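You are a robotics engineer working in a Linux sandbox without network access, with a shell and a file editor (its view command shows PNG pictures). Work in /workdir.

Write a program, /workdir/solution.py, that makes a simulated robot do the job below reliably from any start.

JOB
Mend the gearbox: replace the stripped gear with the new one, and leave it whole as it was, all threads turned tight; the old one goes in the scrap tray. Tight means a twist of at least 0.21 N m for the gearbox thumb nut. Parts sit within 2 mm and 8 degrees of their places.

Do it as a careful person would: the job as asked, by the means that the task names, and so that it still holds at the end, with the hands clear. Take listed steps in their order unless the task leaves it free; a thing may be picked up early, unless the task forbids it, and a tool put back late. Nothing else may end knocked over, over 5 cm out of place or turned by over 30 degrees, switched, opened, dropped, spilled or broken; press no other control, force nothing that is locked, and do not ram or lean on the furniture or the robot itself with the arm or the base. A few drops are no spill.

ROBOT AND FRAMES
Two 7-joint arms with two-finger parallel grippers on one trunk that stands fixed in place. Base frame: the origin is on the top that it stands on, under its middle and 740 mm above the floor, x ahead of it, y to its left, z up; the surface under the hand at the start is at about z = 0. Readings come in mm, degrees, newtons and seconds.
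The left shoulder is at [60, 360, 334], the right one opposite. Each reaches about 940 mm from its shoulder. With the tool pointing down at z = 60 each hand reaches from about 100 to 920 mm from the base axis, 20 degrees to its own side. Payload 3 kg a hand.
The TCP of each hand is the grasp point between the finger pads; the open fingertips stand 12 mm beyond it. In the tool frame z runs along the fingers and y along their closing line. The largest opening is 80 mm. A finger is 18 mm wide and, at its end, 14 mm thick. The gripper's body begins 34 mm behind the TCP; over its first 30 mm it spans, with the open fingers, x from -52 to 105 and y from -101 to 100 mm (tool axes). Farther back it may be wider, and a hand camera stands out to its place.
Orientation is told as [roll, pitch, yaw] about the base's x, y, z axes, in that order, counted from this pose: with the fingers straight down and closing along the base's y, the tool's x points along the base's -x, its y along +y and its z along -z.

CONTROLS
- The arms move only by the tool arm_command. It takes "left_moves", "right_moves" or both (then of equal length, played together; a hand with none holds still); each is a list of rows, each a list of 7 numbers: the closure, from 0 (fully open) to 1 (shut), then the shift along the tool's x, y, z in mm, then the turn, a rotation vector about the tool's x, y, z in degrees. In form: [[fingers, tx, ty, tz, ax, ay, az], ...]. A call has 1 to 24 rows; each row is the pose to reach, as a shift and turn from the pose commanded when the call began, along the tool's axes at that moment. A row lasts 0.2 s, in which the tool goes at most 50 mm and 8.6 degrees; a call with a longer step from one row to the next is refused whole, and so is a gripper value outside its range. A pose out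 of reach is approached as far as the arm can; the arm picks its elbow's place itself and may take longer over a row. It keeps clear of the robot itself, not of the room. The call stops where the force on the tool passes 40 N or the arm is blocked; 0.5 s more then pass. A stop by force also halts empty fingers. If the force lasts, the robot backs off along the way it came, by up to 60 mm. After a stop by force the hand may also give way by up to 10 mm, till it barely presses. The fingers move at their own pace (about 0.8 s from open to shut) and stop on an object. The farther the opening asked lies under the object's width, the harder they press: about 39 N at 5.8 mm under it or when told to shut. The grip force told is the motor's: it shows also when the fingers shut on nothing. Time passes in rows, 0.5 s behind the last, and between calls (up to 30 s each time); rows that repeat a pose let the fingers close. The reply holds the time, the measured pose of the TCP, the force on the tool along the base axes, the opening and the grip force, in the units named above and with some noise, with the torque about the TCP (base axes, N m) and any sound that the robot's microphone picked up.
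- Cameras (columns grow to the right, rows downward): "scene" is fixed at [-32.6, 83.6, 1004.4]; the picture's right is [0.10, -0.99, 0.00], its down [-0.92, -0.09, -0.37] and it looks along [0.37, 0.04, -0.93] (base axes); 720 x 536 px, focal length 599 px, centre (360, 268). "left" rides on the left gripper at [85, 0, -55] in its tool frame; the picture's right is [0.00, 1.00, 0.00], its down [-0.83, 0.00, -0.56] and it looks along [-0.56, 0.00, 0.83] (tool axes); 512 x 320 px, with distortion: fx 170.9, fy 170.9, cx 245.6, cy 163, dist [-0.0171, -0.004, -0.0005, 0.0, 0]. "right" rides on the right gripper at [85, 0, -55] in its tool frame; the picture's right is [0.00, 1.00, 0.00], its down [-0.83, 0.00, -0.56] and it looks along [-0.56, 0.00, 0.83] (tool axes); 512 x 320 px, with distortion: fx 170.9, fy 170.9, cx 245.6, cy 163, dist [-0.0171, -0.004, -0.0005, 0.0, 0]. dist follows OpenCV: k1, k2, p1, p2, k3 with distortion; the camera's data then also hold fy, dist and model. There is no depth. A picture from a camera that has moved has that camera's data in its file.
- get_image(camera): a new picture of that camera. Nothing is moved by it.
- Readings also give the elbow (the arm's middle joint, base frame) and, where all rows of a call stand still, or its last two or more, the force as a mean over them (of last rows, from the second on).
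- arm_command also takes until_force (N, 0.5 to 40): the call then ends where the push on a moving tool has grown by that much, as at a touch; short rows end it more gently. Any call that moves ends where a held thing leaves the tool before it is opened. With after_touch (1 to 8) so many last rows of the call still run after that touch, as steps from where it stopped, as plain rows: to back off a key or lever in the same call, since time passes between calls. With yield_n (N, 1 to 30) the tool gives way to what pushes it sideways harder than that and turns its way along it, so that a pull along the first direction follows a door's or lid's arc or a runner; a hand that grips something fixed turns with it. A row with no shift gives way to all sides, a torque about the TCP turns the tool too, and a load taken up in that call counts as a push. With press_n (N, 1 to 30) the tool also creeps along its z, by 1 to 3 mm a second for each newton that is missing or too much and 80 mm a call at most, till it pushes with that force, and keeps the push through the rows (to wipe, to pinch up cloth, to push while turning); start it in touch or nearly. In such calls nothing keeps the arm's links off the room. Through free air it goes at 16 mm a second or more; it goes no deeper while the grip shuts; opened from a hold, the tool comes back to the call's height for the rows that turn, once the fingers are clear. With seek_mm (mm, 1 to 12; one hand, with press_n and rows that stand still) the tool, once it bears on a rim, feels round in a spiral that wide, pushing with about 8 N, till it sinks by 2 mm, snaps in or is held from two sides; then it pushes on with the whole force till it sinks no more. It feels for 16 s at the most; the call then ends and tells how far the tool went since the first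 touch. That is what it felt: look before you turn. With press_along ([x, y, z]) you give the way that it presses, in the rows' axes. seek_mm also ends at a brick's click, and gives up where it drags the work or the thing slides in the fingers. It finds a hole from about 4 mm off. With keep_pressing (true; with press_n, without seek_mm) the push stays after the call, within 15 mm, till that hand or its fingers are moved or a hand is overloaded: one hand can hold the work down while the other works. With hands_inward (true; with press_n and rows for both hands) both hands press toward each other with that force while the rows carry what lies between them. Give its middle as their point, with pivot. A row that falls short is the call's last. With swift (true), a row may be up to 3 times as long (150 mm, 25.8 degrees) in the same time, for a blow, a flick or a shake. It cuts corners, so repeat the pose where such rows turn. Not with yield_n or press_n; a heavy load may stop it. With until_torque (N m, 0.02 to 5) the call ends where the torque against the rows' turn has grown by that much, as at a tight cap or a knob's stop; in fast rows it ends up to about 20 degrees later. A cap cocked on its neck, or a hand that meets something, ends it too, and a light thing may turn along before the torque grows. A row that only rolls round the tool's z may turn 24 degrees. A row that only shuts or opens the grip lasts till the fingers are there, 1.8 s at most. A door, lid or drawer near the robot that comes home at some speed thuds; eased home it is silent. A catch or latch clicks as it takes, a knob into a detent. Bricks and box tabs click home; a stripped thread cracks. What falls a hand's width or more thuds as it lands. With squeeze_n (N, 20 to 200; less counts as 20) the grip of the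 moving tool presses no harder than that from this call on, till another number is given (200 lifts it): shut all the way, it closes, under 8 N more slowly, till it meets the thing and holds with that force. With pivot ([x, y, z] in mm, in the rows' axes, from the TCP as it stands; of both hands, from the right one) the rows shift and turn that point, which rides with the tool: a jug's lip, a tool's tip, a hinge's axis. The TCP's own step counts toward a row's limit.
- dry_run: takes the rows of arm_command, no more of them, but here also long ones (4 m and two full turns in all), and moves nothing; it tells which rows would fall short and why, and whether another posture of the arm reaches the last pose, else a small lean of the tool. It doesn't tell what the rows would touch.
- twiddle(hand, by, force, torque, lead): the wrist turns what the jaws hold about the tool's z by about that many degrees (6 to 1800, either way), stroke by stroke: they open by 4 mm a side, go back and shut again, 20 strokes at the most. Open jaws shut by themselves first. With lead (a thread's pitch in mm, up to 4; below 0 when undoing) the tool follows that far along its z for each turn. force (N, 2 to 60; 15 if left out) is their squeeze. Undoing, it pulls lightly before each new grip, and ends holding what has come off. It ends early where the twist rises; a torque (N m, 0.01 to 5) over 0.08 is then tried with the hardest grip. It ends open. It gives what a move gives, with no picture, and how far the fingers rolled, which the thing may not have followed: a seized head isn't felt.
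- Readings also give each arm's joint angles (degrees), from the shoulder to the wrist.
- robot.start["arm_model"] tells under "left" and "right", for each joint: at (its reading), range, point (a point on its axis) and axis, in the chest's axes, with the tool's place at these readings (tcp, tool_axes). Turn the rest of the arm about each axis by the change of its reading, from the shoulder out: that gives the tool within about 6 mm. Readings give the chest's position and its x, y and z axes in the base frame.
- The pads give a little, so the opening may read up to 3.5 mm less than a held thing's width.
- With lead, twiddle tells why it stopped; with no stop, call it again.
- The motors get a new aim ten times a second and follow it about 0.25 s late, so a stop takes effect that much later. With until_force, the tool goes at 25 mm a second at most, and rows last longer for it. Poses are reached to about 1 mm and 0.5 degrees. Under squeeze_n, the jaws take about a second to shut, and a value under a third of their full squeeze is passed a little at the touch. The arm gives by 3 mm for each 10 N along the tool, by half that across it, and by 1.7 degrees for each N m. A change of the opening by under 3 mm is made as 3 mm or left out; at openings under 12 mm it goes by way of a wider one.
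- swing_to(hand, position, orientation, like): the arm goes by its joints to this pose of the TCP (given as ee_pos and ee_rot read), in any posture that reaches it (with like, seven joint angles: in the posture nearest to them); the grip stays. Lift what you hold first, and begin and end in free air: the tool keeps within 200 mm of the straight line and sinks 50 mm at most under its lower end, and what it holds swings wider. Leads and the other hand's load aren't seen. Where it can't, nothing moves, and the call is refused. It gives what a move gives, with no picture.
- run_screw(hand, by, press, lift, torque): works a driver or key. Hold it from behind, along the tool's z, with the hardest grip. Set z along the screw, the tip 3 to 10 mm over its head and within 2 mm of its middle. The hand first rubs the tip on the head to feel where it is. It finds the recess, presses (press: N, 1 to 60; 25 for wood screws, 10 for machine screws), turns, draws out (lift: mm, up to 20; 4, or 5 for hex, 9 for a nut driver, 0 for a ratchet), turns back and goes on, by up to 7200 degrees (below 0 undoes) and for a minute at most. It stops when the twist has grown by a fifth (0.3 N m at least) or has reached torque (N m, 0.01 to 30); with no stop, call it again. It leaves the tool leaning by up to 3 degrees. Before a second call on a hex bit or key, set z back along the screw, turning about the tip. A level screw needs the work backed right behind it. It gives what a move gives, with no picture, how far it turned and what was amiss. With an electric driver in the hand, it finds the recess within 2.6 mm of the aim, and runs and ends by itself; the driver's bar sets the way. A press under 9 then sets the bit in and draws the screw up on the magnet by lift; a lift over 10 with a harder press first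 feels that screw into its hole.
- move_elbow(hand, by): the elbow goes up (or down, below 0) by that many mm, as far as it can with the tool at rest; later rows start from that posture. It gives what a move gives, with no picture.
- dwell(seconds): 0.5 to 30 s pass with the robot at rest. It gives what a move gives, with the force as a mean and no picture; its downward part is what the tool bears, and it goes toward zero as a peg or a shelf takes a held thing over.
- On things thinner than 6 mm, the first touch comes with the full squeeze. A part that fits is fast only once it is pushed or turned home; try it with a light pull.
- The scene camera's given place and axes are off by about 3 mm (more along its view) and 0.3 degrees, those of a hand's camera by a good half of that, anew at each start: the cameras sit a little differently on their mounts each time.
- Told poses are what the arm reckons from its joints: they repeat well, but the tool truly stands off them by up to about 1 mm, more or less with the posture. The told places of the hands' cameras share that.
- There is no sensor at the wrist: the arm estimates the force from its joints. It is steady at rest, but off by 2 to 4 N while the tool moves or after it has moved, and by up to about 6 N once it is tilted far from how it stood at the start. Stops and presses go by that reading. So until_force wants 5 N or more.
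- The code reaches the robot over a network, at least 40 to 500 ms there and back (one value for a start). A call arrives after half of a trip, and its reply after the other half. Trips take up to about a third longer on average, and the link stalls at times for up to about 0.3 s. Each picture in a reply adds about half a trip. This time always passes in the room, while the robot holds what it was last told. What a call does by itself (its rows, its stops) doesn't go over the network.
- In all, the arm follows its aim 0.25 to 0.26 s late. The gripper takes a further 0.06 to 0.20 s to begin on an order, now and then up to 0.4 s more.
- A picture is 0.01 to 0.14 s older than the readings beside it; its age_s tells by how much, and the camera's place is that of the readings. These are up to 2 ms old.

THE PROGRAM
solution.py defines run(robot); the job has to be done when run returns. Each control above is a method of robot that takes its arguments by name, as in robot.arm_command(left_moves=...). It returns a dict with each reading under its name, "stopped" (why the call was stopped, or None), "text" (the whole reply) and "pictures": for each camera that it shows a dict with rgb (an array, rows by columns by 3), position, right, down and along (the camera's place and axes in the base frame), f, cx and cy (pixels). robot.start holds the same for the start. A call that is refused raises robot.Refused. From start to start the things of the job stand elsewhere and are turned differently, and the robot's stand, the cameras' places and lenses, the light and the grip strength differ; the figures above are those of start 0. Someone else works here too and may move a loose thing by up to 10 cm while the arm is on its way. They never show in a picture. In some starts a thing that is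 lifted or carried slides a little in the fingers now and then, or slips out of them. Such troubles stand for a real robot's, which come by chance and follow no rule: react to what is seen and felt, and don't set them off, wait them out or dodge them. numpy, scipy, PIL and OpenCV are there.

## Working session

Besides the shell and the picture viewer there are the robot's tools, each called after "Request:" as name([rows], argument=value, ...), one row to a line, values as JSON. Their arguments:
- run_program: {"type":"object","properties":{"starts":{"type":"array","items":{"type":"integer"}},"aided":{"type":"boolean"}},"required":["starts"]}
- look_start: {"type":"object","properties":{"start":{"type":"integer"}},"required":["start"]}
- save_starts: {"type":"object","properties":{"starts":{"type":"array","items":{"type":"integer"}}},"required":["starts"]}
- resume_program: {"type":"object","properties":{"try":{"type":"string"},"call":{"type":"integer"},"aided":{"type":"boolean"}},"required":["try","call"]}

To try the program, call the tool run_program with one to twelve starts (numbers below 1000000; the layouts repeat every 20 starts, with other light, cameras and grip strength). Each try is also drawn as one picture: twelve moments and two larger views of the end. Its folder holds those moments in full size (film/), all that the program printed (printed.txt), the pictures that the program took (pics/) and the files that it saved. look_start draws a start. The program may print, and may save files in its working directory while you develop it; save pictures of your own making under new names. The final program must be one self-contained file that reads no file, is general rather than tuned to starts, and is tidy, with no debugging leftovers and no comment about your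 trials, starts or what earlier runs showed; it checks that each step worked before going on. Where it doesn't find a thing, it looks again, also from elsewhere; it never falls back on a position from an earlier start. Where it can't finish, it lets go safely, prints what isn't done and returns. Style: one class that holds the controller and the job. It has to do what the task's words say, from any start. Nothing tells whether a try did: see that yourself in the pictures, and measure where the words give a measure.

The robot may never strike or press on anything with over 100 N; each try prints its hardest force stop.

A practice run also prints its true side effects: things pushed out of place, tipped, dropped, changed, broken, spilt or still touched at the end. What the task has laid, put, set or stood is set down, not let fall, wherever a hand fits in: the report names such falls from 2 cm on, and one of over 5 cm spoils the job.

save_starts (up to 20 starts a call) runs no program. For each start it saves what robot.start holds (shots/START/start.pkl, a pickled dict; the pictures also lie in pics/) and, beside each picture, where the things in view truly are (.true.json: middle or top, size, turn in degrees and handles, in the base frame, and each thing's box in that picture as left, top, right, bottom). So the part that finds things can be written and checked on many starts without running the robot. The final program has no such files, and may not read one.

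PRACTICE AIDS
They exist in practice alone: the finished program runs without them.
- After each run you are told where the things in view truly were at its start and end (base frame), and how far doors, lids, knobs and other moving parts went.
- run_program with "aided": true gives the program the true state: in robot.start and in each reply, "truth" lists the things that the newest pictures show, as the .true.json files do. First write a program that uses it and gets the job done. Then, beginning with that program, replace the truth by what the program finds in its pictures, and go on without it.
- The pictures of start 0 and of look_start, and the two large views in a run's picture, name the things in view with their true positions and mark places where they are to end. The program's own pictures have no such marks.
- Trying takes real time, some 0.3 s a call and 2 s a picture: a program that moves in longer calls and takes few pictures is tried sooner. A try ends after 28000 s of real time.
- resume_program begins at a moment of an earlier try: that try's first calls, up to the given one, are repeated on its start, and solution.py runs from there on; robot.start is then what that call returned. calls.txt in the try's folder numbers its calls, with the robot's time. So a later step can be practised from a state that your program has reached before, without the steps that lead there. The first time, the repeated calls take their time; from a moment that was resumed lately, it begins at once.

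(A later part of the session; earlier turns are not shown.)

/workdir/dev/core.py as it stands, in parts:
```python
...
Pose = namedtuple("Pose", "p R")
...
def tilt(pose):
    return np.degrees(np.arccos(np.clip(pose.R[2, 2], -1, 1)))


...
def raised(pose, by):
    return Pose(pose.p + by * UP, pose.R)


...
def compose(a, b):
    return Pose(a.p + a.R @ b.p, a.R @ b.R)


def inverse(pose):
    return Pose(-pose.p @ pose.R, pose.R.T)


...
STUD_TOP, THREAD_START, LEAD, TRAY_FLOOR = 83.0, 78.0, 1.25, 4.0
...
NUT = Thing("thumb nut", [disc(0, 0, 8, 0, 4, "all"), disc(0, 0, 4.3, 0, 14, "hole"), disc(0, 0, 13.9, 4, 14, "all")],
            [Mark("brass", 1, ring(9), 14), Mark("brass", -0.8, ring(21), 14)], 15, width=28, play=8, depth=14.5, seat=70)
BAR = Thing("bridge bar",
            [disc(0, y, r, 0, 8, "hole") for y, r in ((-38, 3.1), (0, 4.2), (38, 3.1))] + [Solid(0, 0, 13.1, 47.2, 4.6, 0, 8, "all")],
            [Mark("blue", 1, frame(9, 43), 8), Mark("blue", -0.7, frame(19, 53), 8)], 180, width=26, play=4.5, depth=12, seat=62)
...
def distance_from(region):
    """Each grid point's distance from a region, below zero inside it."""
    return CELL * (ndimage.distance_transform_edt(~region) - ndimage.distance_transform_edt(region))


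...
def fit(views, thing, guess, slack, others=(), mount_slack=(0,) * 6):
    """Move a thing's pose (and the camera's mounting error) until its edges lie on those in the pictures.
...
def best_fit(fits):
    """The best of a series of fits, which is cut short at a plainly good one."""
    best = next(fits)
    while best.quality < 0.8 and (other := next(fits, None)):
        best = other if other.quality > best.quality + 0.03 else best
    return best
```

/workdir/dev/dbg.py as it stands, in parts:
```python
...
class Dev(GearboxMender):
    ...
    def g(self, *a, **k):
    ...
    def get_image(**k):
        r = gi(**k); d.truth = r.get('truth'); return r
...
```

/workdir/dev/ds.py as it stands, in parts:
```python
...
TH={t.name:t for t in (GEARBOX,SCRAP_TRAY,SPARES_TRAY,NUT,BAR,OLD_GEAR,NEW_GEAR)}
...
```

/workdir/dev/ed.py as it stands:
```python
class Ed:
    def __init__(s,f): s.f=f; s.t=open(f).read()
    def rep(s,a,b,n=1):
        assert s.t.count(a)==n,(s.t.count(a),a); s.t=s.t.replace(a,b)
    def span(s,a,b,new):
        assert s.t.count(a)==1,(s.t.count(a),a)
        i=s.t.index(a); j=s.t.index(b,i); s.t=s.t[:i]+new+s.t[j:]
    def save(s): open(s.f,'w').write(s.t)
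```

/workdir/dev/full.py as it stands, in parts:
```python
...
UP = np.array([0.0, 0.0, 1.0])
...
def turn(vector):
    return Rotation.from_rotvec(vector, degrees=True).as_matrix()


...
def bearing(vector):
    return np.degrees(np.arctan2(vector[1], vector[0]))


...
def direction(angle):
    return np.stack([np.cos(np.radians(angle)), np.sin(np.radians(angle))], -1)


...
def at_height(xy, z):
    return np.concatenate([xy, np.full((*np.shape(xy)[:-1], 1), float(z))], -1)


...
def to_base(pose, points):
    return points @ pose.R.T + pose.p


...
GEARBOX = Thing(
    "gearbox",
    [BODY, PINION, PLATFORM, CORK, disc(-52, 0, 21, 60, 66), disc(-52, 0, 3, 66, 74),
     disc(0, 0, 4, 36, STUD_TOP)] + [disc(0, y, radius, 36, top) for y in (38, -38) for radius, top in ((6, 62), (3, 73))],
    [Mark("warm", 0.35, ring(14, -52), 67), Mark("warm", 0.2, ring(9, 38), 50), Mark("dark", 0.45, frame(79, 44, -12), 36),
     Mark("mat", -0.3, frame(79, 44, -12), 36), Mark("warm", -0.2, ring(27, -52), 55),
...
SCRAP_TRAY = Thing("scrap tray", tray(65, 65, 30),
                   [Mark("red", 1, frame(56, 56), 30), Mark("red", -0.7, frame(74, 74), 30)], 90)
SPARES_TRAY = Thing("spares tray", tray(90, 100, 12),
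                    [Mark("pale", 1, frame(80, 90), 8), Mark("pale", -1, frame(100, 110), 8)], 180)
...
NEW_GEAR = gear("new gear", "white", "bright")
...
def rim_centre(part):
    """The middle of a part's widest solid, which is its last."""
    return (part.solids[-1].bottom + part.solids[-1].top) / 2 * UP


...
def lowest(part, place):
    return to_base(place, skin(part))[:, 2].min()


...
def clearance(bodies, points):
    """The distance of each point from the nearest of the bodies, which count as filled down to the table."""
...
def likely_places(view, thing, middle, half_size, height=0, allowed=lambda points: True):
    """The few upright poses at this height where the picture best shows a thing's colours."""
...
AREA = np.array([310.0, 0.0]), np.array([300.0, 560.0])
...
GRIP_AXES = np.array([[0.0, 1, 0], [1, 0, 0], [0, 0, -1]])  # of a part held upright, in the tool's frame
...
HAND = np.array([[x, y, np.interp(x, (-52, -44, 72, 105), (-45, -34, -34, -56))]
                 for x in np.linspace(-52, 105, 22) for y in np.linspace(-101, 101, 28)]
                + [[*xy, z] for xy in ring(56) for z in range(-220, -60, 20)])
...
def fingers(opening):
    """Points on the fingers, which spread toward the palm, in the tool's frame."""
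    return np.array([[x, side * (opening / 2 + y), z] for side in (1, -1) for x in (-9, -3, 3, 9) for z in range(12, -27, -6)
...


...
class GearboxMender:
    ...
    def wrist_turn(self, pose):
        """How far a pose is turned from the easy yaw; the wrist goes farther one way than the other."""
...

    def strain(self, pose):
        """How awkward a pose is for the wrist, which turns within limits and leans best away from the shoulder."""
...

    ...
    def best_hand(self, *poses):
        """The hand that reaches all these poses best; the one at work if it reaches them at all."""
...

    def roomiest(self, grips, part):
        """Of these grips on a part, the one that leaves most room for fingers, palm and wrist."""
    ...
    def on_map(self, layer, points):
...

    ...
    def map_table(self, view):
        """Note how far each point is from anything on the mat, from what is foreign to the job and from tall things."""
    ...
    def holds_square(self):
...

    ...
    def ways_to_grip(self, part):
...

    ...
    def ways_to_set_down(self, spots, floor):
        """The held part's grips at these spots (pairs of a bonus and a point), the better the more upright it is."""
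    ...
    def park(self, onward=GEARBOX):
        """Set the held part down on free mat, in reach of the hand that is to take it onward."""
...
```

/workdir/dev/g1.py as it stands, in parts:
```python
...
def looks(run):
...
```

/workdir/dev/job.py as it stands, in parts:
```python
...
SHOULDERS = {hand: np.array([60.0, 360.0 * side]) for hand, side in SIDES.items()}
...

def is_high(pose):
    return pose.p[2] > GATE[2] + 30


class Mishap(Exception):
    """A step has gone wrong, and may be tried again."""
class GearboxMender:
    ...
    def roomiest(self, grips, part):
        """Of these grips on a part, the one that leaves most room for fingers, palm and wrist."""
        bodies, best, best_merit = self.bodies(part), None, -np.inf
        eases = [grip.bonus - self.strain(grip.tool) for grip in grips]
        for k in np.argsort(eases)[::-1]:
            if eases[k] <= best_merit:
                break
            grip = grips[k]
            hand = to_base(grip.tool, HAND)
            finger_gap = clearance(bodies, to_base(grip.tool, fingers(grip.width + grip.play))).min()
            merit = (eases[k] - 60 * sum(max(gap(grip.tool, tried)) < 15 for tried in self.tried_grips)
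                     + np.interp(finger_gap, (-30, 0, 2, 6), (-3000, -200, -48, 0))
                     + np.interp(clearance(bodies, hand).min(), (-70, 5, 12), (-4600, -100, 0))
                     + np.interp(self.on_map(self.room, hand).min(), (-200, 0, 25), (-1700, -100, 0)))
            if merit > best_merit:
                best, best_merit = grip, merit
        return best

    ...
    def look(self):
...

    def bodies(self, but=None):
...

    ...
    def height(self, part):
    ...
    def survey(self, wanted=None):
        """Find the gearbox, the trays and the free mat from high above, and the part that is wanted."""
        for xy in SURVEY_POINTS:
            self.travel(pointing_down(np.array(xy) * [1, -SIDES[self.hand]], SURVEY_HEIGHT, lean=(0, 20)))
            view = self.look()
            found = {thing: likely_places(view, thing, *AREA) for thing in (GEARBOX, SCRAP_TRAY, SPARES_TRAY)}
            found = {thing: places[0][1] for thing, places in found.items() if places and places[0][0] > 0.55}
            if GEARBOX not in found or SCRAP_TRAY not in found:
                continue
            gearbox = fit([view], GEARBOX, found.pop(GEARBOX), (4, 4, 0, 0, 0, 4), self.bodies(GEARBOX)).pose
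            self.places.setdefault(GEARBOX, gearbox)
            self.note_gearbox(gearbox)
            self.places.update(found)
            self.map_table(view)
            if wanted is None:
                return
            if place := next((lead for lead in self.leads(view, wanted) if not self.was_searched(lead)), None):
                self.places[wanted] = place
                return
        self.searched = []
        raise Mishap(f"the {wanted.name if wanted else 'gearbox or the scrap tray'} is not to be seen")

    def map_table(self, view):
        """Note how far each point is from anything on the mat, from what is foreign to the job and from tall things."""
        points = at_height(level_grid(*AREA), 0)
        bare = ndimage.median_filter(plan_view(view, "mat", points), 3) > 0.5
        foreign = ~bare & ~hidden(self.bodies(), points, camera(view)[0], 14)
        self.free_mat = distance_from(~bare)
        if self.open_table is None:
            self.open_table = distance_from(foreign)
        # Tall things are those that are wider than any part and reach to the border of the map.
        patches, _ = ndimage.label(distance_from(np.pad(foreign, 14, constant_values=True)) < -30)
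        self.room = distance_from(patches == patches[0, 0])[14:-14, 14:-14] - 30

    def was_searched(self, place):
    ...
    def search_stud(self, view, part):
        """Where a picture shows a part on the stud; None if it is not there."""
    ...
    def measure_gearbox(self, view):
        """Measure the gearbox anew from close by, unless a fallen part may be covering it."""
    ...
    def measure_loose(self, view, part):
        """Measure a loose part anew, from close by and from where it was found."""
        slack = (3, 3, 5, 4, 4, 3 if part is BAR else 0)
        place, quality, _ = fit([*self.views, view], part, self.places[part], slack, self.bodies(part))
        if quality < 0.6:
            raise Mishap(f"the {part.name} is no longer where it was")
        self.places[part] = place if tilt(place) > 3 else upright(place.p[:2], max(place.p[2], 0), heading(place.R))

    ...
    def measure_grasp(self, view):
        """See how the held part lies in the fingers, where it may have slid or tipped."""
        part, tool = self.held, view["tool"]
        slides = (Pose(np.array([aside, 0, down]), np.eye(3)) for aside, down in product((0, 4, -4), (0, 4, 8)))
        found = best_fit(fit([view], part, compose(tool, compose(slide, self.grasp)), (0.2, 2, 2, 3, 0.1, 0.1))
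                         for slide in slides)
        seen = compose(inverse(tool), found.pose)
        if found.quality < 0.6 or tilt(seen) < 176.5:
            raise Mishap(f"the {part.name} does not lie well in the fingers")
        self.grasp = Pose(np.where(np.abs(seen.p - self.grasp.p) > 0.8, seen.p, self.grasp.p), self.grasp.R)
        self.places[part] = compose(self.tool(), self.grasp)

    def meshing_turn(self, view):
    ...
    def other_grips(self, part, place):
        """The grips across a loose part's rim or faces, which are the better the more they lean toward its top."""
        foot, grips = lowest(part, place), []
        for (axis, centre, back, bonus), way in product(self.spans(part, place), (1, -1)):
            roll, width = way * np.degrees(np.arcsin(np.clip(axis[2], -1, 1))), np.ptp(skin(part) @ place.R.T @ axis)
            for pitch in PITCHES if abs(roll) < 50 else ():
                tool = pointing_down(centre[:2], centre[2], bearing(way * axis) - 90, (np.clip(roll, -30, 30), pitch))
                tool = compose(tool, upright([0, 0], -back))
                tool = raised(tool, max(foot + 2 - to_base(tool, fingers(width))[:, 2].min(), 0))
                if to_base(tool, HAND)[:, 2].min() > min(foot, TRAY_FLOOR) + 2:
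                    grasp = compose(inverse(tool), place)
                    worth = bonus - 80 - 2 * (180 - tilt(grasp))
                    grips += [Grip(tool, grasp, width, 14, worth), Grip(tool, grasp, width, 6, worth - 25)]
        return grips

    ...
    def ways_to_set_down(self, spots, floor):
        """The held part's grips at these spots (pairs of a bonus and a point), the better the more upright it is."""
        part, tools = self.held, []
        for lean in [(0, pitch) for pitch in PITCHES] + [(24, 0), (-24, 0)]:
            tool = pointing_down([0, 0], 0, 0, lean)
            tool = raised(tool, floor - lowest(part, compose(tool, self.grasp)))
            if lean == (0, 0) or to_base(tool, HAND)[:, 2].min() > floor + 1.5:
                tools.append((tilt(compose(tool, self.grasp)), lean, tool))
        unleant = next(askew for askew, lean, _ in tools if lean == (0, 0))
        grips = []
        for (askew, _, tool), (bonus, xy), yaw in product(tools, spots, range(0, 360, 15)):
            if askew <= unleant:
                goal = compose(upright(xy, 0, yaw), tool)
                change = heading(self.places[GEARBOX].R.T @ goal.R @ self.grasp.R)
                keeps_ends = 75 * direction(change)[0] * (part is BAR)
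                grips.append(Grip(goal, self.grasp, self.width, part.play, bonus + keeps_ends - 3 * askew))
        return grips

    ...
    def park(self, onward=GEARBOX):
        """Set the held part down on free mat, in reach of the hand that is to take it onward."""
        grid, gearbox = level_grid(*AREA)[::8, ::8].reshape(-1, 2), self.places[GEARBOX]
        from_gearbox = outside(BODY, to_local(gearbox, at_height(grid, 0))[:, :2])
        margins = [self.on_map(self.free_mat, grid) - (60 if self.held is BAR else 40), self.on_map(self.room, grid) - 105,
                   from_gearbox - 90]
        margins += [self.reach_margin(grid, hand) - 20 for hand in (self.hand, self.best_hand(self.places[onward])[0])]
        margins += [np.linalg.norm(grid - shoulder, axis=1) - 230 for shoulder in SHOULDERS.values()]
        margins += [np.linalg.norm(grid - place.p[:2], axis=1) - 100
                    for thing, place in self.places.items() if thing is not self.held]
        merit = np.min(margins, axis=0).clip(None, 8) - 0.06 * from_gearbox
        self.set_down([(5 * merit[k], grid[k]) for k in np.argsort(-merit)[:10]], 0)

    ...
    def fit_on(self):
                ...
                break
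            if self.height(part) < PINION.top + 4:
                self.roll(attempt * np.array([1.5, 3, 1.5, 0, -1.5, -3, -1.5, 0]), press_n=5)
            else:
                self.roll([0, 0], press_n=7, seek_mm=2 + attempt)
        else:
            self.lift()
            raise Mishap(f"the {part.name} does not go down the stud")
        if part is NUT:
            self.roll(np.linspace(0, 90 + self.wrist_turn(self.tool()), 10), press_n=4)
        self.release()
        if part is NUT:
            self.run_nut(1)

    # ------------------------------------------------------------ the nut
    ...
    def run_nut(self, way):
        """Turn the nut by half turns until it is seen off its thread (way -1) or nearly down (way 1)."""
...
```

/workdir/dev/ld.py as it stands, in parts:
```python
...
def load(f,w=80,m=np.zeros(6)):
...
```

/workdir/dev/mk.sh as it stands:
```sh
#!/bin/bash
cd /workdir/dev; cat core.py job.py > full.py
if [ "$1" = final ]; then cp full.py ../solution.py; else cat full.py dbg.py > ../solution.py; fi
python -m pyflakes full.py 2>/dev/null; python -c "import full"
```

```bash
cd /workdir/dev; python - <<'E'
from ed import Ed
e=Ed('job.py')
e.rep('''        """See how the held part lies in the fingers, where it may have slid or tipped."""
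        part, tool = self.held, view["tool"]
        slides = (Pose(np.array([aside, 0, down]), np.eye(3)) for aside, down in product((0, 4, -4), (0, 4, 8)))
        found = best_fit(fit([view], part, compose(tool, compose(slide, self.grasp)), (0.2, 2, 2, 3, 0.1, 0.1))
                         for slide in slides)
        seen = compose(inverse(tool), found.pose)
        if found.quality < 0.6 or tilt(seen) < 176.5:
            raise Mishap(f"the {part.name} does not lie well in the fingers")
        self.grasp = Pose(np.where(np.abs(seen.p - self.grasp.p) > 0.8, seen.p, self.grasp.p), self.grasp.R)
        self.places[part] = compose(self.tool(), self.grasp)
''','''        """See how the held part lies in the fingers, where it may have slid down or tipped."""
        part, tool = self.held, view["tool"]
        found = best_fit(fit([view], part, compose(tool, raised(self.grasp, slide)), (0.2, 0.1, 2, 3, 0.1, 0.1))
                         for slide in (0, 3, 6, 9))
        seen = compose(inverse(tool), found.pose)
        if found.quality < 0.55 or tilt(seen) < 176.5:
            raise Mishap(f"the {part.name} does not lie well in the fingers")
        if abs(slide := seen.p[2] - self.grasp.p[2]) > 1.2:
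            self.grasp = raised(self.grasp, slide)
        self.places[part] = compose(self.tool(), self.grasp)

    def measure_nut(self):
        view = self.look()
        self.measure_gearbox(view)
        if not (place := self.search_stud(view, NUT)):
            raise Mishap("the thumb nut is not on the stud")
        self.places[NUT] = place
''')
e.rep('''        slack = (3, 3, 5, 4, 4, 3 if part is BAR else 0)
        place, quality, _ = fit([*self.views, view], part, self.places[part], slack, self.bodies(part))
        if quality < 0.6:
''','''        slack = np.array([3, 3, 5, 4, 4, 3 if part is BAR else 0])
        place = fit([*self.views, view], part, self.places[part], slack, self.bodies(part)).pose
        if fit([view], part, place, slack / 4, self.bodies(part)).quality < 0.5:
''')
e.rep('''        if part is NUT:
            self.run_nut(1)
''','''        if part is NUT:
            self.measure_nut()
            if self.height(NUT) > THREAD_START + 2.5:
                raise Mishap("the thumb nut has not reached its thread")
            self.run_nut(1)
''')
e.rep('''            view = self.look()
            self.measure_gearbox(view)
            if not (place := self.search_stud(view, NUT)):
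                break
            self.places[NUT] = place
            if way''','''            self.measure_nut()
            if way''')
e.rep('''        self.room = distance_from(patches == patches[0, 0])[14:-14, 14:-14] - 30
''','''        self.room = np.min([distance_from(patches == patches[0, 0])[14:-14, 14:-14] - 30]
                           + [np.linalg.norm(points[..., :2] - xy, axis=-1) - 130 for xy in SHOULDERS.values()], axis=0)
''')
e.rep('''        margins += [np.linalg.norm(grid - shoulder, axis=1) - 230 for shoulder in SHOULDERS.values()]
''','')
e.save()
E
cat /tmp/all23.txt | wc -l; sleep 420; cat /tmp/all23.txt | cut -c1-150
```

```text
0
018_start0 thumb nut 60 T ([171.0, 96.0, 7.0], 0) -> [171.   96.6   6.9] tilt 0 q [0.91] 11s e 0.6 dt 0
018_start0 thumb nut 66 T ([171.0, 96.0, 7.0], 0) -> [171.   96.4   7.4] tilt 0 q [0.9] 11s e 0.5 dt 0
018_start0 thumb nut 83 T ([327.0, 212.0, 7.0], 0) -> [327.2 212.1   7.2] tilt 2 q [0.98] 10s e 0.3 dt 2
018_start0 thumb nut 91 T ([327.0, 212.0, 7.0], 0) -> [327.3 212.2   7.3] tilt 0 q [0.9] 10s e 0.4 dt 0
018_start0 thumb nut 99 T ([327.0, 212.0, 7.0], 0) -> [327.5 212.1   7.3] tilt 0 q [0.9] 10s e 0.6 dt 0
018_start0 thumb nut 117 T ([416.0, -338.0, 7.0], 0) -> [ 416.1 -337.7    6.7] tilt 1 q [0.95] 10s e 0.4 dt 1
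018_start0 thumb nut 125 T ([416.0, -338.0, 7.0], 0) -> [ 416.2 -337.5    7.1] tilt 4 q [0.92] 10s e 0.6 dt 4
018_start0 thumb nut 142 T ([334.0, 230.0, 7.0], 0) -> [334.9 230.4   7.5] tilt 1 q [0.85] 10s e 1.1 dt 1
018_start0 thumb nut 154 T ([334.0, 230.0, 7.0], 0) -> [335.1 230.9   7.4] tilt 6 q [0.93] 10s e 1.5 dt 6
018_start0 thumb nut 168 T ([334.0, 230.0, 7.0], 0) -> [334.8 230.3   7.5] tilt 1 q [0.95] 10s e 1.0 dt 1
018_start0 thumb nut 176 T ([334.0, 230.0, 7.0], 0) -> [335.  230.9   7.4] tilt 4 q [0.96] 10s e 1.4 dt 4
018_start0 thumb nut 193 T ([431.0, -302.0, 7.0], 0) -> [ 431.  -302.5    6.4] tilt 2 q [0.88] 10s e 0.8 dt 2
018_start0 thumb nut 211 T ([429.0, -305.0, 7.0], 0) -> [ 430.2 -305.5    6.6] tilt 3 q [0.88] 12s e 1.4 dt 3
018_start0 thumb nut 228 T ([393.0, -337.0, 7.0], 0) -> [ 393.5 -336.5    6.7] tilt 1 q [0.96] 12s e 0.8 dt 1
018_start0 thumb nut 236 T ([393.0, -337.0, 7.0], 0) -> [ 394.2 -336.7    6.2] tilt 5 q [0.95] 11s e 1.4 dt 5
018_start0 thumb nut 253 T ([461.0, -352.0, 7.0], 0) -> [ 462.  -352.     7.4] tilt 3 q [0.93] 11s e 1.1 dt 3
018_start0 thumb nut 270 T ([333.0, 230.0, 7.0], 0) -> [333.4 229.8   7.4] tilt 2 q [0.86] 11s e 0.6 dt 2
018_start0 thumb nut 289 T ([330.0, 222.0, 7.0], 0) -> [330.4 222.    7. ] tilt 2 q [0.94] 11s e 0.4 dt 2
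018_start0 thumb nut 306 T ([331.0, 228.0, 7.0], 0) -> [332.1 228.1   6.9] tilt 3 q [0.87] 11s e 1.1 dt 3
018_start0 thumb nut 327 T ([463.0, -350.0, 7.0], 0) -> [ 463.1 -350.3    7.3] tilt 1 q [0.92] 11s e 0.4 dt 1
018_start0 thumb nut 335 T ([463.0, -350.0, 7.0], 0) -> [ 463.4 -350.2    6.6] tilt 5 q [0.95] 11s e 0.6 dt 5
018_start0 thumb nut 343 T ([463.0, -350.0, 7.0], 0) -> [ 463.3 -350.1    6.9] tilt 5 q [0.94] 11s e 0.3 dt 5
018_start0 thumb nut 358 T ([349.0, 126.0, 7.0], 0) -> [349.  126.2   6.7] tilt 2 q [0.92] 11s e 0.4 dt 2
018_start0 thumb nut 364 T ([349.0, 126.0, 7.0], 0) -> [349.1 126.6   7.3] tilt 4 q [0.96] 11s e 0.7 dt 4
018_start0 thumb nut 382 T ([327.0, 211.0, 7.0], 0) -> [326.7 211.4   7.3] tilt 2 q [0.96] 10s e 0.6 dt 2
018_start0 thumb nut 401 T ([429.0, -284.0, 7.0], 0) -> [ 429.1 -284.3    6.8] tilt 2 q [0.88] 11s e 0.4 dt 2
018_start0 thumb nut 418 T ([429.0, -292.0, 7.0], 0) -> [ 430.3 -292.     6.5] tilt 6 q [0.94] 10s e 1.4 dt 6
018_start0 thumb nut 435 T ([431.0, -288.0, 7.0], 0) -> [ 431.3 -288.3    6.3] tilt 1 q [0.89] 10s e 0.8 dt 1
018_start0 thumb nut 452 T ([429.0, -293.0, 7.0], 0) -> [ 430.  -292.9    6.9] tilt 3 q [0.91] 10s e 1.0 dt 3
018_start0 thumb nut 460 T ([429.0, -293.0, 7.0], 0) -> [ 429.9 -292.8    6.4] tilt 1 q [0.93] 10s e 1.1 dt 1
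018_start0 thumb nut 477 T ([413.0, -376.0, 7.0], 0) -> [ 413.4 -375.8    7.2] tilt 3 q [0.94] 10s e 0.5 dt 3
018_start0 thumb nut 485 T ([413.0, -376.0, 7.0], 0) -> [ 414.3 -376.2    7.2] tilt 8 q [0.95] 10s e 1.4 dt 8
018_start0 thumb nut 502 T ([416.0, -311.0, 7.0], 0) -> [ 415.9 -311.2    6.7] tilt 2 q [0.93] 10s e 0.4 dt 2
018_start0 thumb nut 510 T ([416.0, -311.0, 7.0], 0) -> [ 416.5 -311.1    6.5] tilt 5 q [0.94] 10s e 0.8 dt 5
018_start0 thumb nut 526 T ([436.0, -370.0, 7.0], 0) -> [ 435.7 -370.4    7.5] tilt 3 q [0.92] 10s e 0.7 dt 3
018_start0 thumb nut 534 T ([436.0, -370.0, 7.0], 0) -> [ 436.2 -370.5    7.4] tilt 2 q [0.91] 10s e 0.7 dt 2
018_start0 thumb nut 552 T ([332.0, 229.0, 7.0], 0) -> [332.5 228.8   7.1] tilt 0 q [0.87] 10s e 0.6 dt 0
018_start0 thumb nut 563 T ([332.0, 229.0, 7.0], 0) -> [332.3 228.7   7.1] tilt 2 q [0.91] 10s e 0.5 dt 2
018_start0 thumb nut 571 T ([332.0, 229.0, 7.0], 0) -> [332.5 229.5   6.4] tilt 5 q [0.96] 11s e 0.9 dt 5
018_start0 thumb nut 585 T ([332.0, 229.0, 7.0], 0) -> [332.4 228.7   7.1] tilt 1 q [0.92] 11s e 0.5 dt 1
018_start0 thumb nut 602 T ([431.0, -304.0, 7.0], 0) -> [ 431.1 -304.     7. ] tilt 1 q [0.87] 11s e 0.1 dt 1
018_start0 thumb nut 619 T ([394.0, -337.0, 7.0], 0) -> [ 394.4 -337.1    6.9] tilt 1 q [0.96] 11s e 0.5 dt 1
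018_start0 thumb nut 639 T ([430.0, -301.0, 7.0], 0) -> [ 430.5 -301.9    7.1] tilt 2 q [0.79] 11s e 1.0 dt 2
018_start13 thumb nut 58 T ([277.0, 36.0, 7.0], 0) -> [277.6  37.    6.3] tilt 1 q [0.87] 11s e 1.4 dt 1
018_start13 thumb nut 64 T ([277.0, 36.0, 7.0], 0) -> [277.6  36.6   6.2] tilt 1 q [0.87] 11s e 1.1 dt 1
018_start13 thumb nut 72 T ([277.0, 36.0, 7.0], 0) -> [277.5  36.6   6.5] tilt 2 q [0.91] 11s e 0.9 dt 2
018_start13 thumb nut 90 T ([189.0, 56.0, 7.0], 0) -> [189.   56.8   6.4] tilt 2 q [0.95] 10s e 1.0 dt 2
018_start13 thumb nut 106 T ([188.0, 55.0, 7.0], 0) -> [188.3  55.5   6.1] tilt 1 q [0.92] 11s e 1.1 dt 1
018_start13 thumb nut 124 T ([279.0, 118.0, 7.0], 0) -> [279.7 118.4   6.1] tilt 2 q [0.91] 11s e 1.2 dt 2
018_start13 thumb nut 143 T ([270.0, 121.0, 7.0], 0) -> [269.9 121.9   6.1] tilt 2 q [0.89] 11s e 1.3 dt 2
018_start13 thumb nut 162 T ([185.0, 42.0, 7.0], 0) -> [184.8  42.6   6.5] tilt 1 q [0.95] 10s e 0.8 dt 1
018_start13 thumb nut 170 T ([185.0, 42.0, 7.0], 0) -> [184.7  42.9   6.1] tilt 2 q [0.92] 11s e 1.3 dt 2
018_start13 thumb nut 188 T ([240.0, 90.0, 7.0], 0) -> [240.6  90.6   6.5] tilt 2 q [0.84] 11s e 0.9 dt 2
018_start13 thumb nut 194 T ([240.0, 90.0, 7.0], 0) -> [240.2  90.4   6.1] tilt 2 q [0.9] 11s e 1.0 dt 2
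018_start13 thumb nut 213 T ([281.0, 118.0, 7.0], 0) -> [281.4 118.3   6.3] tilt 4 q [0.91] 10s e 0.8 dt 4
018_start13 thumb nut 230 T ([236.0, 124.0, 7.0], 0) -> [236.  124.1   6.2] tilt 1 q [0.93] 11s e 0.8 dt 1
018_start13 thumb nut 247 T ([282.0, 117.0, 7.0], 0) -> [282.  117.4   6.3] tilt 2 q [0.89] 10s e 0.8 dt 2
018_start13 thumb nut 264 T ([238.0, 125.0, 7.0], 0) -> [238.7 125.1   6.2] tilt 1 q [0.96] 11s e 1.0 dt 1
018_start13 thumb nut 272 T ([238.0, 125.0, 7.0], 0) -> [238.7 125.5   6. ] tilt 4 q [0.93] 11s e 1.3 dt 4
018_start13 thumb nut 289 T ([186.0, 46.0, 7.0], 0) -> [186.2  46.2   5.9] tilt 1 q [0.95] 11s e 1.1 dt 1
018_start13 thumb nut 297 T ([186.0, 46.0, 7.0], 0) -> [185.9  46.3   6.3] tilt 1 q [0.88] 10s e 0.7 dt 1
018_start13 thumb nut 305 T ([186.0, 46.0, 7.0], 0) -> [185.6  45.9   6.9] tilt 4 q [0.88] 10s e 0.5 dt 4
018_start13 thumb nut 322 T ([231.0, 127.0, 7.0], 0) -> [231.4 126.8   6. ] tilt 1 q [0.94] 10s e 1.1 dt 1
018_start13 thumb nut 339 T ([291.0, 114.0, 7.0], 0) -> [292.  114.7   6.4] tilt 3 q [0.9] 10s e 1.3 dt 3
018_start13 thumb nut 350 T ([291.0, 114.0, 7.0], 0) -> [291.8 114.4   6.3] tilt 2 q [0.96] 10s e 1.1 dt 2
018_start13 thumb nut 358 T ([291.0, 114.0, 7.0], 0) -> [291.6 114.8   6.7] tilt 5 q [0.9] 10s e 1.0 dt 5
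018_start13 thumb nut 370 T ([291.0, 114.0, 7.0], 0) -> [291.8 114.8   6.4] tilt 4 q [0.91] 10s e 1.3 dt 4
018_start13 thumb nut 382 T ([291.0, 114.0, 7.0], 0) -> [291.9 114.7   6.1] tilt 3 q [0.93] 10s e 1.5 dt 3
018_start13 thumb nut 393 T ([291.0, 114.0, 7.0], 0) -> [291.8 114.8   6.1] tilt 2 q [0.9] 10s e 1.4 dt 2
018_start13 thumb nut 412 T ([162.0, 51.0, 7.0], 0) -> [161.7  51.    6.1] tilt 1 q [0.94] 10s e 1.0 dt 1
018_start13 thumb nut 429 T ([185.0, 41.0, 7.0], 0) -> [185.5  41.7   6.3] tilt 1 q [0.96] 10s e 1.1 dt 1
018_start13 thumb nut 446 T ([186.0, 45.0, 7.0], 0) -> [186.2  45.8   6.3] tilt 0 q [0.96] 10s e 1.1 dt 0
018_start13 thumb nut 464 T ([187.0, 45.0, 7.0], 0) -> [186.7  45.    6.1] tilt 1 q [0.95] 11s e 0.9 dt 1
018_start13 thumb nut 472 T ([187.0, 45.0, 7.0], 0) -> [186.5  45.6   6.4] tilt 4 q [0.93] 10s e 1.0 dt 4
018_start13 thumb nut 480 T ([187.0, 45.0, 7.0], 0) -> [186.7  45.6   6.4] tilt 1 q [0.89] 10s e 0.9 dt 1
018_start13 thumb nut 490 T ([132.0, 62.0, 7.0], 0) -> [132.1  63.    6.2] tilt 1 q [0.87] 10s e 1.3 dt 1
018_start13 thumb nut 497 T ([132.0, 62.0, 7.0], 0) -> [132.4  62.8   6.2] tilt 0 q [0.85] 10s e 1.2 dt 0
```

```bash
cd /workdir/dev; pkill -f t23.py; ./mk.sh; (python t23.py 019_start0 019_start13 019_start3 019_start5 020_start0 020_start13 020_start2 020_start5 021_start24 021_start28 021_start39 > /tmp/all23.txt 2>&1 &) ; cat > t25.py <<'E'
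"""flip planning offline: upside-down part -> regrips until upright"""
from ds import *
import full, time
from ld import load
from g1 import looks
class Done(Exception): pass
class Sim(GearboxMender):
    def __init__(s,run):
        L,idx,F=looks(run); s.hand='right'; s.places={}; s.held=None; s.tried_grips=[]; s.in_doubt=True; s.open_table=None; s.searched=[]; s.dropped=None
        v=load(F[0],85); found={t:likely_places(v,t,*AREA) for t in (GEARBOX,SCRAP_TRAY,SPARES_TRAY)}
        s.places={t:p[0][1] for t,p in found.items() if p and p[0][0]>0.55}; s.map_table(v)
    def gaps(s,r,part):
        B=s.bodies(part); H=to_base(r.tool,HAND); l=np.degrees(np.arcsin(r.tool.R[2,:2]))
        return '%s(%.0f,%.0f) lean %.0f/%.0f turn %.0f st %.0f f%.0f h%.0f r%.0f'%(s.hand[0],*r.tool.p[:2],*l,s.wrist_turn(r.tool),s.strain(r.tool),clearance(B,to_base(r.tool,fingers(r.width+r.play))).min(),clearance(B,H).min(),s.on_map(s.room,H).min())
    def set_down(s,spots,floor):
        s.goal=s.roomiest(s.ways_to_set_down(spots,floor),s.held)
def rest(part,p):
    t=tilt(p); lo,hi=(73,112) if part is NUT else (74,95.7); c=to_base(p,rim_centre(part)); a=bearing(p.R[:,2])
    T=0 if t<lo else 90 if t<hi else 180
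    R=turn(a*UP)@turn([0,T,0]); q=Pose(c-R@rim_centre(part),R); return raised(q,-lowest(part,q))
def one(a):
    run,name,seed=a; part=TH[name]; s=Sim(run); g=np.random.default_rng(seed); gb=s.places[GEARBOX]
    if part is NEW_GEAR:
        for P in (NUT,BAR):
            s.held=P; s.grasp=Pose(P.depth*UP,GRIP_AXES); s.width=P.width; s.park(); s.places[P]=compose(s.goal.tool,s.grasp)
    s.held=None
    while True:
        xy=gb.p[:2]+direction(g.uniform(0,360))*g.uniform(70,170)
        if s.on_map(s.open_table,xy[None])[0]>15 and clearance(s.bodies(),at_height(xy[None],1))[0]>part.solids[-1].half_x+4 and s.on_map(s.room,xy[None])[0]>30: break
    s.places[part]=rest(part,Pose(at_height(xy,20),turn([0,179,0]))); o=f'{run} {name} {xy.round()}'; t=time.time(); tl=[]
    for k in range(5):
        h,m=s.best_hand(s.places[part],gb); s.hand=h if m>=0 else s.best_hand(s.places[part])[0]
        r=s.roomiest(s.ways_to_grip(part),part); s.held,s.grasp,s.width=part,r.grasp,r.width
        d=f'\n    pick {s.gaps(r,part)}'
        if s.holds_square(): break
        s.park(); p=compose(s.goal.tool,s.grasp); s.places[part]=rest(part,p); s.held=None; tl.append(round(tilt(p)))
        if V: o+=d+f' | put {s.gaps(s.goal,part)} -> {tilt(p):.0f}'
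    return o+f'  tilts {tl} {(time.time()-t)/(k+1):.0f}s'
V='-v' in sys.argv
if __name__=='__main__':
    from multiprocessing import Pool
    runs=[a for a in sys.argv[1:] if a!='-v']
    with Pool(2) as p:
        for o in p.imap(one,[(r,n,k) for k,r in enumerate(runs) for n in ('thumb nut','new gear')]): print(o,flush=True)
E
python t25.py -v 021_start24 021_start28 021_start30 020_start0
```

```text
021_start24 thumb nut [ 242. -204.]
    pick l(241,-204) lean -16/-0 turn 114 st 135 f3 h12 r-12 | put l(210,40) lean 48/0 turn -13 st 14 f32 h13 r52 -> 116
    pick l(211,47) lean 44/0 turn 1 st 2 f21 h12 r46 | put l(170,20) lean -16/0 turn -66 st 13 f62 h12 r29 -> 120
    pick l(163,13) lean 52/0 turn 10 st 1 f73 h18 r3 | put l(190,20) lean -12/0 turn -54 st 8 f52 h12 r32 -> 116
    pick l(185,11) lean 44/0 turn 22 st 3 f58 h11 r22 | put l(170,20) lean -16/0 turn -66 st 13 f62 h12 r29 -> 120
    pick l(163,13) lean 52/0 turn 10 st 1 f73 h18 r3 | put l(190,20) lean -12/0 turn -54 st 8 f52 h12 r32 -> 116  tilts [116, 120, 116, 120, 116] 5s
021_start24 new gear [ 193. -219.]
    pick l(192,-219) lean 4/0 turn -61 st 4 f39 h11 r-5 | put l(450,360) lean 0/24 turn -3 st 21 f26 h12 r23 -> 156
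    pick l(453,364) lean 24/0 turn 11 st 1 f44 h53 r17 | put l(450,340) lean -16/0 turn -75 st 22 f15 h45 r24 -> 140
    pick l(450,340) lean -16/0 turn -75 st 22 f12 h41 r24 | put l(170,-40) lean 44/0 turn 57 st 35 f25 h9 r30 -> 120
    pick l(170,-39) lean 32/0 turn 72 st 36 f22 h11 r29 | put l(450,340) lean -16/0 turn -75 st 22 f15 h47 r24 -> 132
    pick l(450,340) lean -16/0 turn -75 st 22 f12 h41 r24 | put l(170,-40) lean 44/0 turn 57 st 35 f25 h9 r30 -> 120  tilts [156, 140, 120, 132, 120] 12s
021_start28 thumb nut [93. 80.]
    pick r(96,80) lean 40/0 turn -97 st 91 f60 h9 r-6 | put r(370,-40) lean -12/0 turn 47 st 8 f34 h26 r38 -> 128
    pick r(369,-31) lean 32/0 turn -14 st 1 f35 h12 r27 | put r(370,-40) lean -12/0 turn 47 st 8 f34 h26 r38 -> 136
    pick r(370,-32) lean 32/0 turn -14 st 1 f34 h12 r27 | put r(370,-40) lean -12/0 turn 47 st 8 f34 h26 r38 -> 136
    pick r(370,-32) lean 32/0 turn -14 st 1 f34 h12 r27 | put r(370,-40) lean -12/0 turn 47 st 8 f34 h26 r38 -> 136
    pick r(370,-32) lean 32/0 turn -14 st 1 f34 h12 r27 | put r(370,-40) lean -12/0 turn 47 st 8 f34 h26 r38 -> 136  tilts [128, 136, 136, 136, 136] 5s
021_start28 new gear [93. 80.]
    pick r(99,80) lean 40/0 turn -97 st 89 f57 h11 r-3 | put r(270,260) lean -20/0 turn 97 st 48 f23 h12 r47 -> 120
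    pick r(266,260) lean 4/0 turn 66 st 5 f10 h13 r28 | put r(290,400) lean 0/24 turn 80 st 17 f30 h40 r26 -> 156
    pick r(291,398) lean 40/0 turn -40 st 14 f20 h12 r15 | put r(270,260) lean -16/0 turn 97 st 44 f25 h12 r42 -> 124
    pick r(268,260) lean 4/0 turn 67 st 5 f9 h13 r30 | put r(290,400) lean 0/24 turn 80 st 17 f30 h40 r26 -> 156
    pick r(291,398) lean 40/0 turn -40 st 14 f20 h12 r15 | put r(270,260) lean -16/0 turn 97 st 44 f25 h12 r42 -> 124  tilts [120, 156, 124, 156, 124] 9s
021_start30 thumb nut [300. 112.]
    pick r(301,113) lean 20/-0 turn -0 st 1 f7 h11 r90 | put r(230,180) lean -8/0 turn 35 st 3 f24 h13 r62 -> 152
    pick r(228,184) lean 8/-0 turn 20 st 2 f24 h13 r26 | put r(170,120) lean 0/24 turn 61 st 6 f85 h17 r28 -> 155
    pick r(170,117) lean 36/0 turn -89 st 70 f67 h15 r23 | put r(230,180) lean -8/0 turn 35 st 3 f24 h15 r62 -> 136
    pick r(226,186) lean 8/0 turn 35 st 3 f30 h18 r28 | put r(170,120) lean 0/24 turn 61 st 6 f85 h17 r28 -> 155
    pick r(170,117) lean 36/0 turn -89 st 70 f67 h15 r23 | put r(230,180) lean -8/0 turn 35 st 3 f24 h15 r62 -> 136  tilts [152, 155, 136, 155, 136] 5s
021_start30 new gear [192. -72.]
    pick l(192,-77) lean 40/-0 turn -5 st 5 f5 h12 r16 | put l(190,-160) lean -16/0 turn -62 st 13 f19 h12 r44 -> 124
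    pick l(188,-161) lean -8/0 turn -62 st 6 f16 h12 r36 | put l(170,-120) lean 40/0 turn 89 st 78 f45 h12 r24 -> 132
    pick l(168,-120) lean -8/0 turn -76 st 16 f41 h12 r29 | put l(170,-120) lean 40/0 turn 89 st 78 f45 h12 r24 -> 132
    pick l(168,-120) lean -8/0 turn -76 st 16 f41 h12 r29 | put l(170,-120) lean 40/0 turn 89 st 78 f45 h12 r24 -> 132
    pick l(168,-120) lean -8/0 turn -76 st 16 f41 h12 r29 | put l(170,-120) lean 40/0 turn 89 st 78 f45 h12 r24 -> 132  tilts [124, 132, 132, 132, 132] 12s
020_start0 thumb nut [335. 111.]
    pick r(338,113) lean 24/0 turn -27 st 3 f2 h11 r16 | put r(350,220) lean -4/0 turn 15 st 1 f20 h13 r21 -> 152
    pick r(350,223) lean 8/0 turn 14 st 1 f15 h13 r21 | put r(350,220) lean 0/0 turn 15 st 1 f21 h13 r21 -> 172
    pick r(350,221) lean 8/0 turn 15 st 1 f16 h13 r21 | put r(350,220) lean 0/0 turn 15 st 1 f21 h13 r21 -> 172
    pick r(350,221) lean 8/0 turn 15 st 1 f16 h13 r21 | put r(350,220) lean 0/0 turn 15 st 1 f21 h13 r21 -> 172
    pick r(350,221) lean 8/0 turn 15 st 1 f16 h13 r21 | put r(350,220) lean 0/0 turn 15 st 1 f21 h13 r21 -> 172  tilts [152, 172, 172, 172, 172] 12s
020_start0 new gear [335. 111.]
    pick r(339,112) lean 24/-0 turn -41 st 8 f6 h14 r4 | put r(410,340) lean -16/0 turn -75 st 29 f30 h13 r25 -> 140
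    pick r(416,346) lean 56/0 turn -15 st 1 f6 h21 r6 | put r(410,340) lean -16/0 turn -75 st 29 f30 h19 r25 -> 108
    pick r(416,346) lean 56/0 turn -15 st 1 f6 h21 r6 | put r(410,340) lean -16/0 turn -75 st 29 f30 h19 r25 -> 108
    pick r(416,346) lean 56/0 turn -15 st 1 f6 h21 r6 | put r(410,340) lean -16/0 turn -75 st 29 f30 h19 r25 -> 108
    pick r(416,346) lean 56/0 turn -15 st 1 f6 h21 r6 | put r(410,340) lean -16/0 turn -75 st 29 f30 h19 r25 -> 108  tilts [140, 108, 108, 108, 108] 6s
```

```bash
cd /workdir/dev; grep -E "BAD|None" /tmp/all23.txt | cut -c1-140 | head -70; wc -l /tmp/all23.txt
```

```text
0 /tmp/all23.txt
```

```bash
cd /workdir/dev; ps aux | grep t23 | head; cat /tmp/all23.txt | head; python - <<'E'
from ed import Ed
e=Ed('job.py')
e.rep('''np.interp(finger_gap, (-30, 0, 2, 6), (-3000, -200, -48, 0))''','''np.interp(finger_gap, (-30, 0, 2, 6), (-6000, -300, -48, 0))''')
e.rep('''(-70, 5, 12), (-4600, -100, 0))''','''(-70, 4, 8, 12), (-9000, -300, -50, 0))''')
e.rep('''(-200, 0, 25), (-1700, -100, 0))''','''(-200, 0, 25), (-4000, -100, 0))''')
e.rep('''worth = bonus - 80 - 2 * (180 - tilt(grasp))''','''worth = bonus - 80 - righting(place) * (180 - tilt(grasp))''')
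e.rep('''bonus + keeps_ends - 3 * askew))''','''bonus + keeps_ends - 1.5 * righting(self.places[part]) * askew))''')
e.rep('''def is_high(pose):''','''def righting(place):
    """What it is worth to turn a part toward upright, by the degree."""
    return 2 if tilt(place) < 110 else 6


def is_high(pose):''')
e.save()
E
./mk.sh; python t25.py -v 021_start24 021_start28 021_start30 020_start0
```

```text
agent     6681  0.0  0.0   4320  2680 ?        S    05:21   0:00 grep t23
021_start24 thumb nut [ 242. -204.]
    pick l(241,-204) lean -16/-0 turn 114 st 135 f3 h12 r-12 | put l(190,20) lean 52/0 turn -9 st 11 f60 h9 r31 -> 112
    pick l(190,27) lean 52/0 turn -9 st 11 f53 h14 r32 | put l(230,40) lean -28/0 turn 89 st 55 f24 h10 r24 -> 100
    pick l(238,42) lean 0/0 turn -2 st 0 f12 h22 r58 | put l(230,40) lean 0/24 turn -1 st 21 f27 h29 r35 -> 66  tilts [112, 100, 66] 5smultiprocessing.pool.RemoteTraceback: 
"""
Traceback (most recent call last):
  File "/workdir/dev/t25.py", line 25, in one
    s.held=P; s.grasp=Pose(P.depth*UP,GRIP_AXES); s.width=P.width; s.park(); s.places[P]=compose(s.goal.tool,s.grasp)
                                                                   ~~~~~~^^
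  File "/workdir/dev/full.py", line 1112, in park
    self.set_down([(5 * merit[k], grid[k]) for k in np.argsort(-merit)[:10]], 0)
    ~~~~~~~~~~~~~^^^^^^^^^^^^^^^^^^^^^^^^^^^^^^^^^^^^^^^^^^^^^^^^^^^^^^^^^^^^^^^
  File "/workdir/dev/t25.py", line 16, in set_down
    s.goal=s.roomiest(s.ways_to_set_down(spots,floor),s.held)
                      ~~~~~~~~~~~~~~~~~~^^^^^^^^^^^^^
  File "/workdir/dev/full.py", line 1087, in ways_to_set_down
    grips.append(Grip(goal, self.grasp, self.width, part.play, bonus + keeps_ends - 1.5 * righting(self.places[part]) * askew))
                                                                                                   ~~~~~~~~~~~^^^^^^
KeyError: Thing(name='thumb nut', solids=[Solid(x=0, y=0, half_x=8, half_y=8, corner=8, bottom=0, top=4, edges='all', teeth=0, phase=0, crown=0), Solid(x=0, y=0, half_x=4.3, half_y=4.3, corner=4.3, bottom=0, top=14, edges='hole', teeth=0, phase=0, crown=0), Solid(x=0, y=0, half_x=13.9, half_y=13.9, corner=13.9, bottom=4, top=14, edges='all', teeth=0, phase=0, crown=0)], marks=[Mark(colour='brass', weight=1, xy=array([[ 9.  ,  0.  ],
       [ 7.79,  4.5 ],
       [ 4.5 ,  7.79],
       [ 0.  ,  9.  ],
       [-4.5 ,  7.79],
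       [-7.79,  4.5 ],
       [-9.  ,  0.  ],
       [-7.79, -4.5 ],
       [-4.5 , -7.79],
       [-0.  , -9.  ],
       [ 4.5 , -7.79],
       [ 7.79, -4.5 ]]), z=14), Mark(colour='brass', weight=-0.8, xy=array([[ 21.  ,   0.  ],
       [ 18.19,  10.5 ],
       [ 10.5 ,  18.19],
       [  0.  ,  21.  ],
       [-10.5 ,  18.19],
       [-18.19,  10.5 ],
       [-21.  ,   0.  ],
       [-18.19, -10.5 ],
       [-10.5 , -18.19],
       [ -0.  , -21.  ],
       [ 10.5 , -18.19],
       [ 18.19, -10.5 ]]), z=14)], period=15, width=28, play=8, depth=14.5, seat=70)
"""

The above exception was the direct cause of the following exception:

Traceback (most recent call last):
  File "/workdir/dev/t25.py", line 44, in <module>
    for o in p.imap(one,[(r,n,k) for k,r in enumerate(runs) for n in ('thumb nut','new gear')]): print(o,flush=True)
             ~~~~~~^^^^^^^^^^^^^^^^^^^^^^^^^^^^^^^^^^^^^^^^^^^^^^^^^^^^^^^^^^^^^^^^^^^^^^^^^^^^
KeyError: Thing(name='thumb nut', solids=[Solid(x=0, y=0, half_x=8, half_y=8, corner=8, bottom=0, top=4, edges='all', teeth=0, phase=0, crown=0), Solid(x=0, y=0, half_x=4.3, half_y=4.3, corner=4.3, bottom=0, top=14, edges='hole', teeth=0, phase=0, crown=0), Solid(x=0, y=0, half_x=13.9, half_y=13.9, corner=13.9, bottom=4, top=14, edges='all', teeth=0, phase=0, crown=0)], marks=[Mark(colour='brass', weight=1, xy=array([[ 9.  ,  0.  ],
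       [ 7.79,  4.5 ],
       [ 4.5 ,  7.79],
       [ 0.  ,  9.  ],
       [-4.5 ,  7.79],
       [-7.79,  4.5 ],
       [-9.  ,  0.  ],
       [-7.79, -4.5 ],
       [-4.5 , -7.79],
       [-0.  , -9.  ],
       [ 4.5 , -7.79],
       [ 7.79, -4.5 ]]), z=14), Mark(colour='brass', weight=-0.8, xy=array([[ 21.  ,   0.  ],
       [ 18.19,  10.5 ],
       [ 10.5 ,  18.19],
       [  0.  ,  21.  ],
       [-10.5 ,  18.19],
       [-18.19,  10.5 ],
       [-21.  ,   0.  ],
       [-18.19, -10.5 ],
       [-10.5 , -18.19],
       [ -0.  , -21.  ],
       [ 10.5 , -18.19],
       [ 18.19, -10.5 ]]), z=14)], period=15, width=28, play=8, depth=14.5, seat=70)
```

```bash
cd /workdir/dev; grep -n "> lift" -A2 ../runs/021_start30/log.txt | head -4 | cut -c1-150; sed -n 55,72p ../runs/021_start30/calls.txt | cut -c1-120; cat > ../solution.py <<'E'
import numpy as np
from scipy.spatial.transform import Rotation
TD=np.diag([-1.,1,-1])
def eul(x,z):
    x,z=np.array(x,float),np.array(z,float); R=np.stack([x,np.cross(z,x),z],1)
    return Rotation.from_matrix(R@TD).as_euler('xyz',degrees=True).tolist()
def show(r,h):
    print(h,r[h+'_ee_pos'],r[h+'_ee_rot'],'F',r[h+'_contact_force'],'w',r[h+'_gripper_width'],'J',r[h+'_joint angles'],'E',r[h+'_elbow'],r['stopped'],[l for l in r['text'].split('\n') if 'reach' in l or 'meet' in l])
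def run(robot):
    r=robot.arm_command(right_moves=[[1,0,0,-40*k,0,0,0] for k in range(1,5)]); show(r,'right')
    r=robot.swing_to(hand='right',position=[400,-20,290],orientation=eul([0,0,1],[0,1,0])); show(r,'right')
    robot.get_image(camera='scene')
    r=robot.arm_command(left_moves=[[0.47,0,0,0,0,0,0]])
    r=robot.swing_to(hand='left',position=[400,75,290],orientation=eul([-1,0,0],[0,-1,0])); show(r,'left')
    robot.get_image(camera='scene');robot.get_image(camera='left')
    r=robot.arm_command(left_moves=[[0.47,0,0,4*k,0,0,0] for k in range(1,21)],until_force=8); show(r,'left')
    robot.get_image(camera='scene');robot.get_image(camera='left');robot.get_image(camera='right')
    r=robot.arm_command(left_moves=[[1,0,0,0,0,0,0]]); show(r,'left')
    r=robot.arm_command(right_moves=[[0.5,0,0,0,0,0,0]]); show(r,'right')
    r=robot.arm_command(right_moves=[[0.5,0,0,-10*k,0,0,0] for k in range(1,9)]); show(r,'right'); show(r,'left')
    robot.get_image(camera='scene');robot.get_image(camera='left')
E
```

```text
70:> lift
71-   #47 t110 r n4 {'until_force': 12} [304.3  11.5 103.1] [0.2, -0.1, 68.5] F [-0.8, -1.2, -1.9] Tz 0.1 w 26.4 Ey -260 
72-   grasp [-1.1  0.  13.7] [0. 0. 0.]
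--
55 125.7 s get_image
56 127.0 s arm_command
57 129.4 s arm_command
58 131.1 s arm_command
59 131.2 s get_image
60 132.2 s arm_command
61 133.1 s arm_command
62 135.9 s arm_command
63 137.2 s arm_command
64 139.7 s arm_command
65 143.3 s arm_command
66 147.8 s arm_command
67 151.0 s arm_command
68 152.0 s arm_command
69 153.7 s arm_command
70 153.8 s get_image
71 157.4 s arm_command
72 157.5 s get_image
```

```bash
cd /workdir/dev; sed -n 44,50p ../runs/021_start30/calls.txt | cut -c1-120
```

```text
44 107.5 s arm_command
45 107.6 s get_image
46 109.0 s arm_command
47 110.4 s arm_command
48 112.7 s arm_command
49 117.2 s arm_command
50 120.1 s arm_command
```

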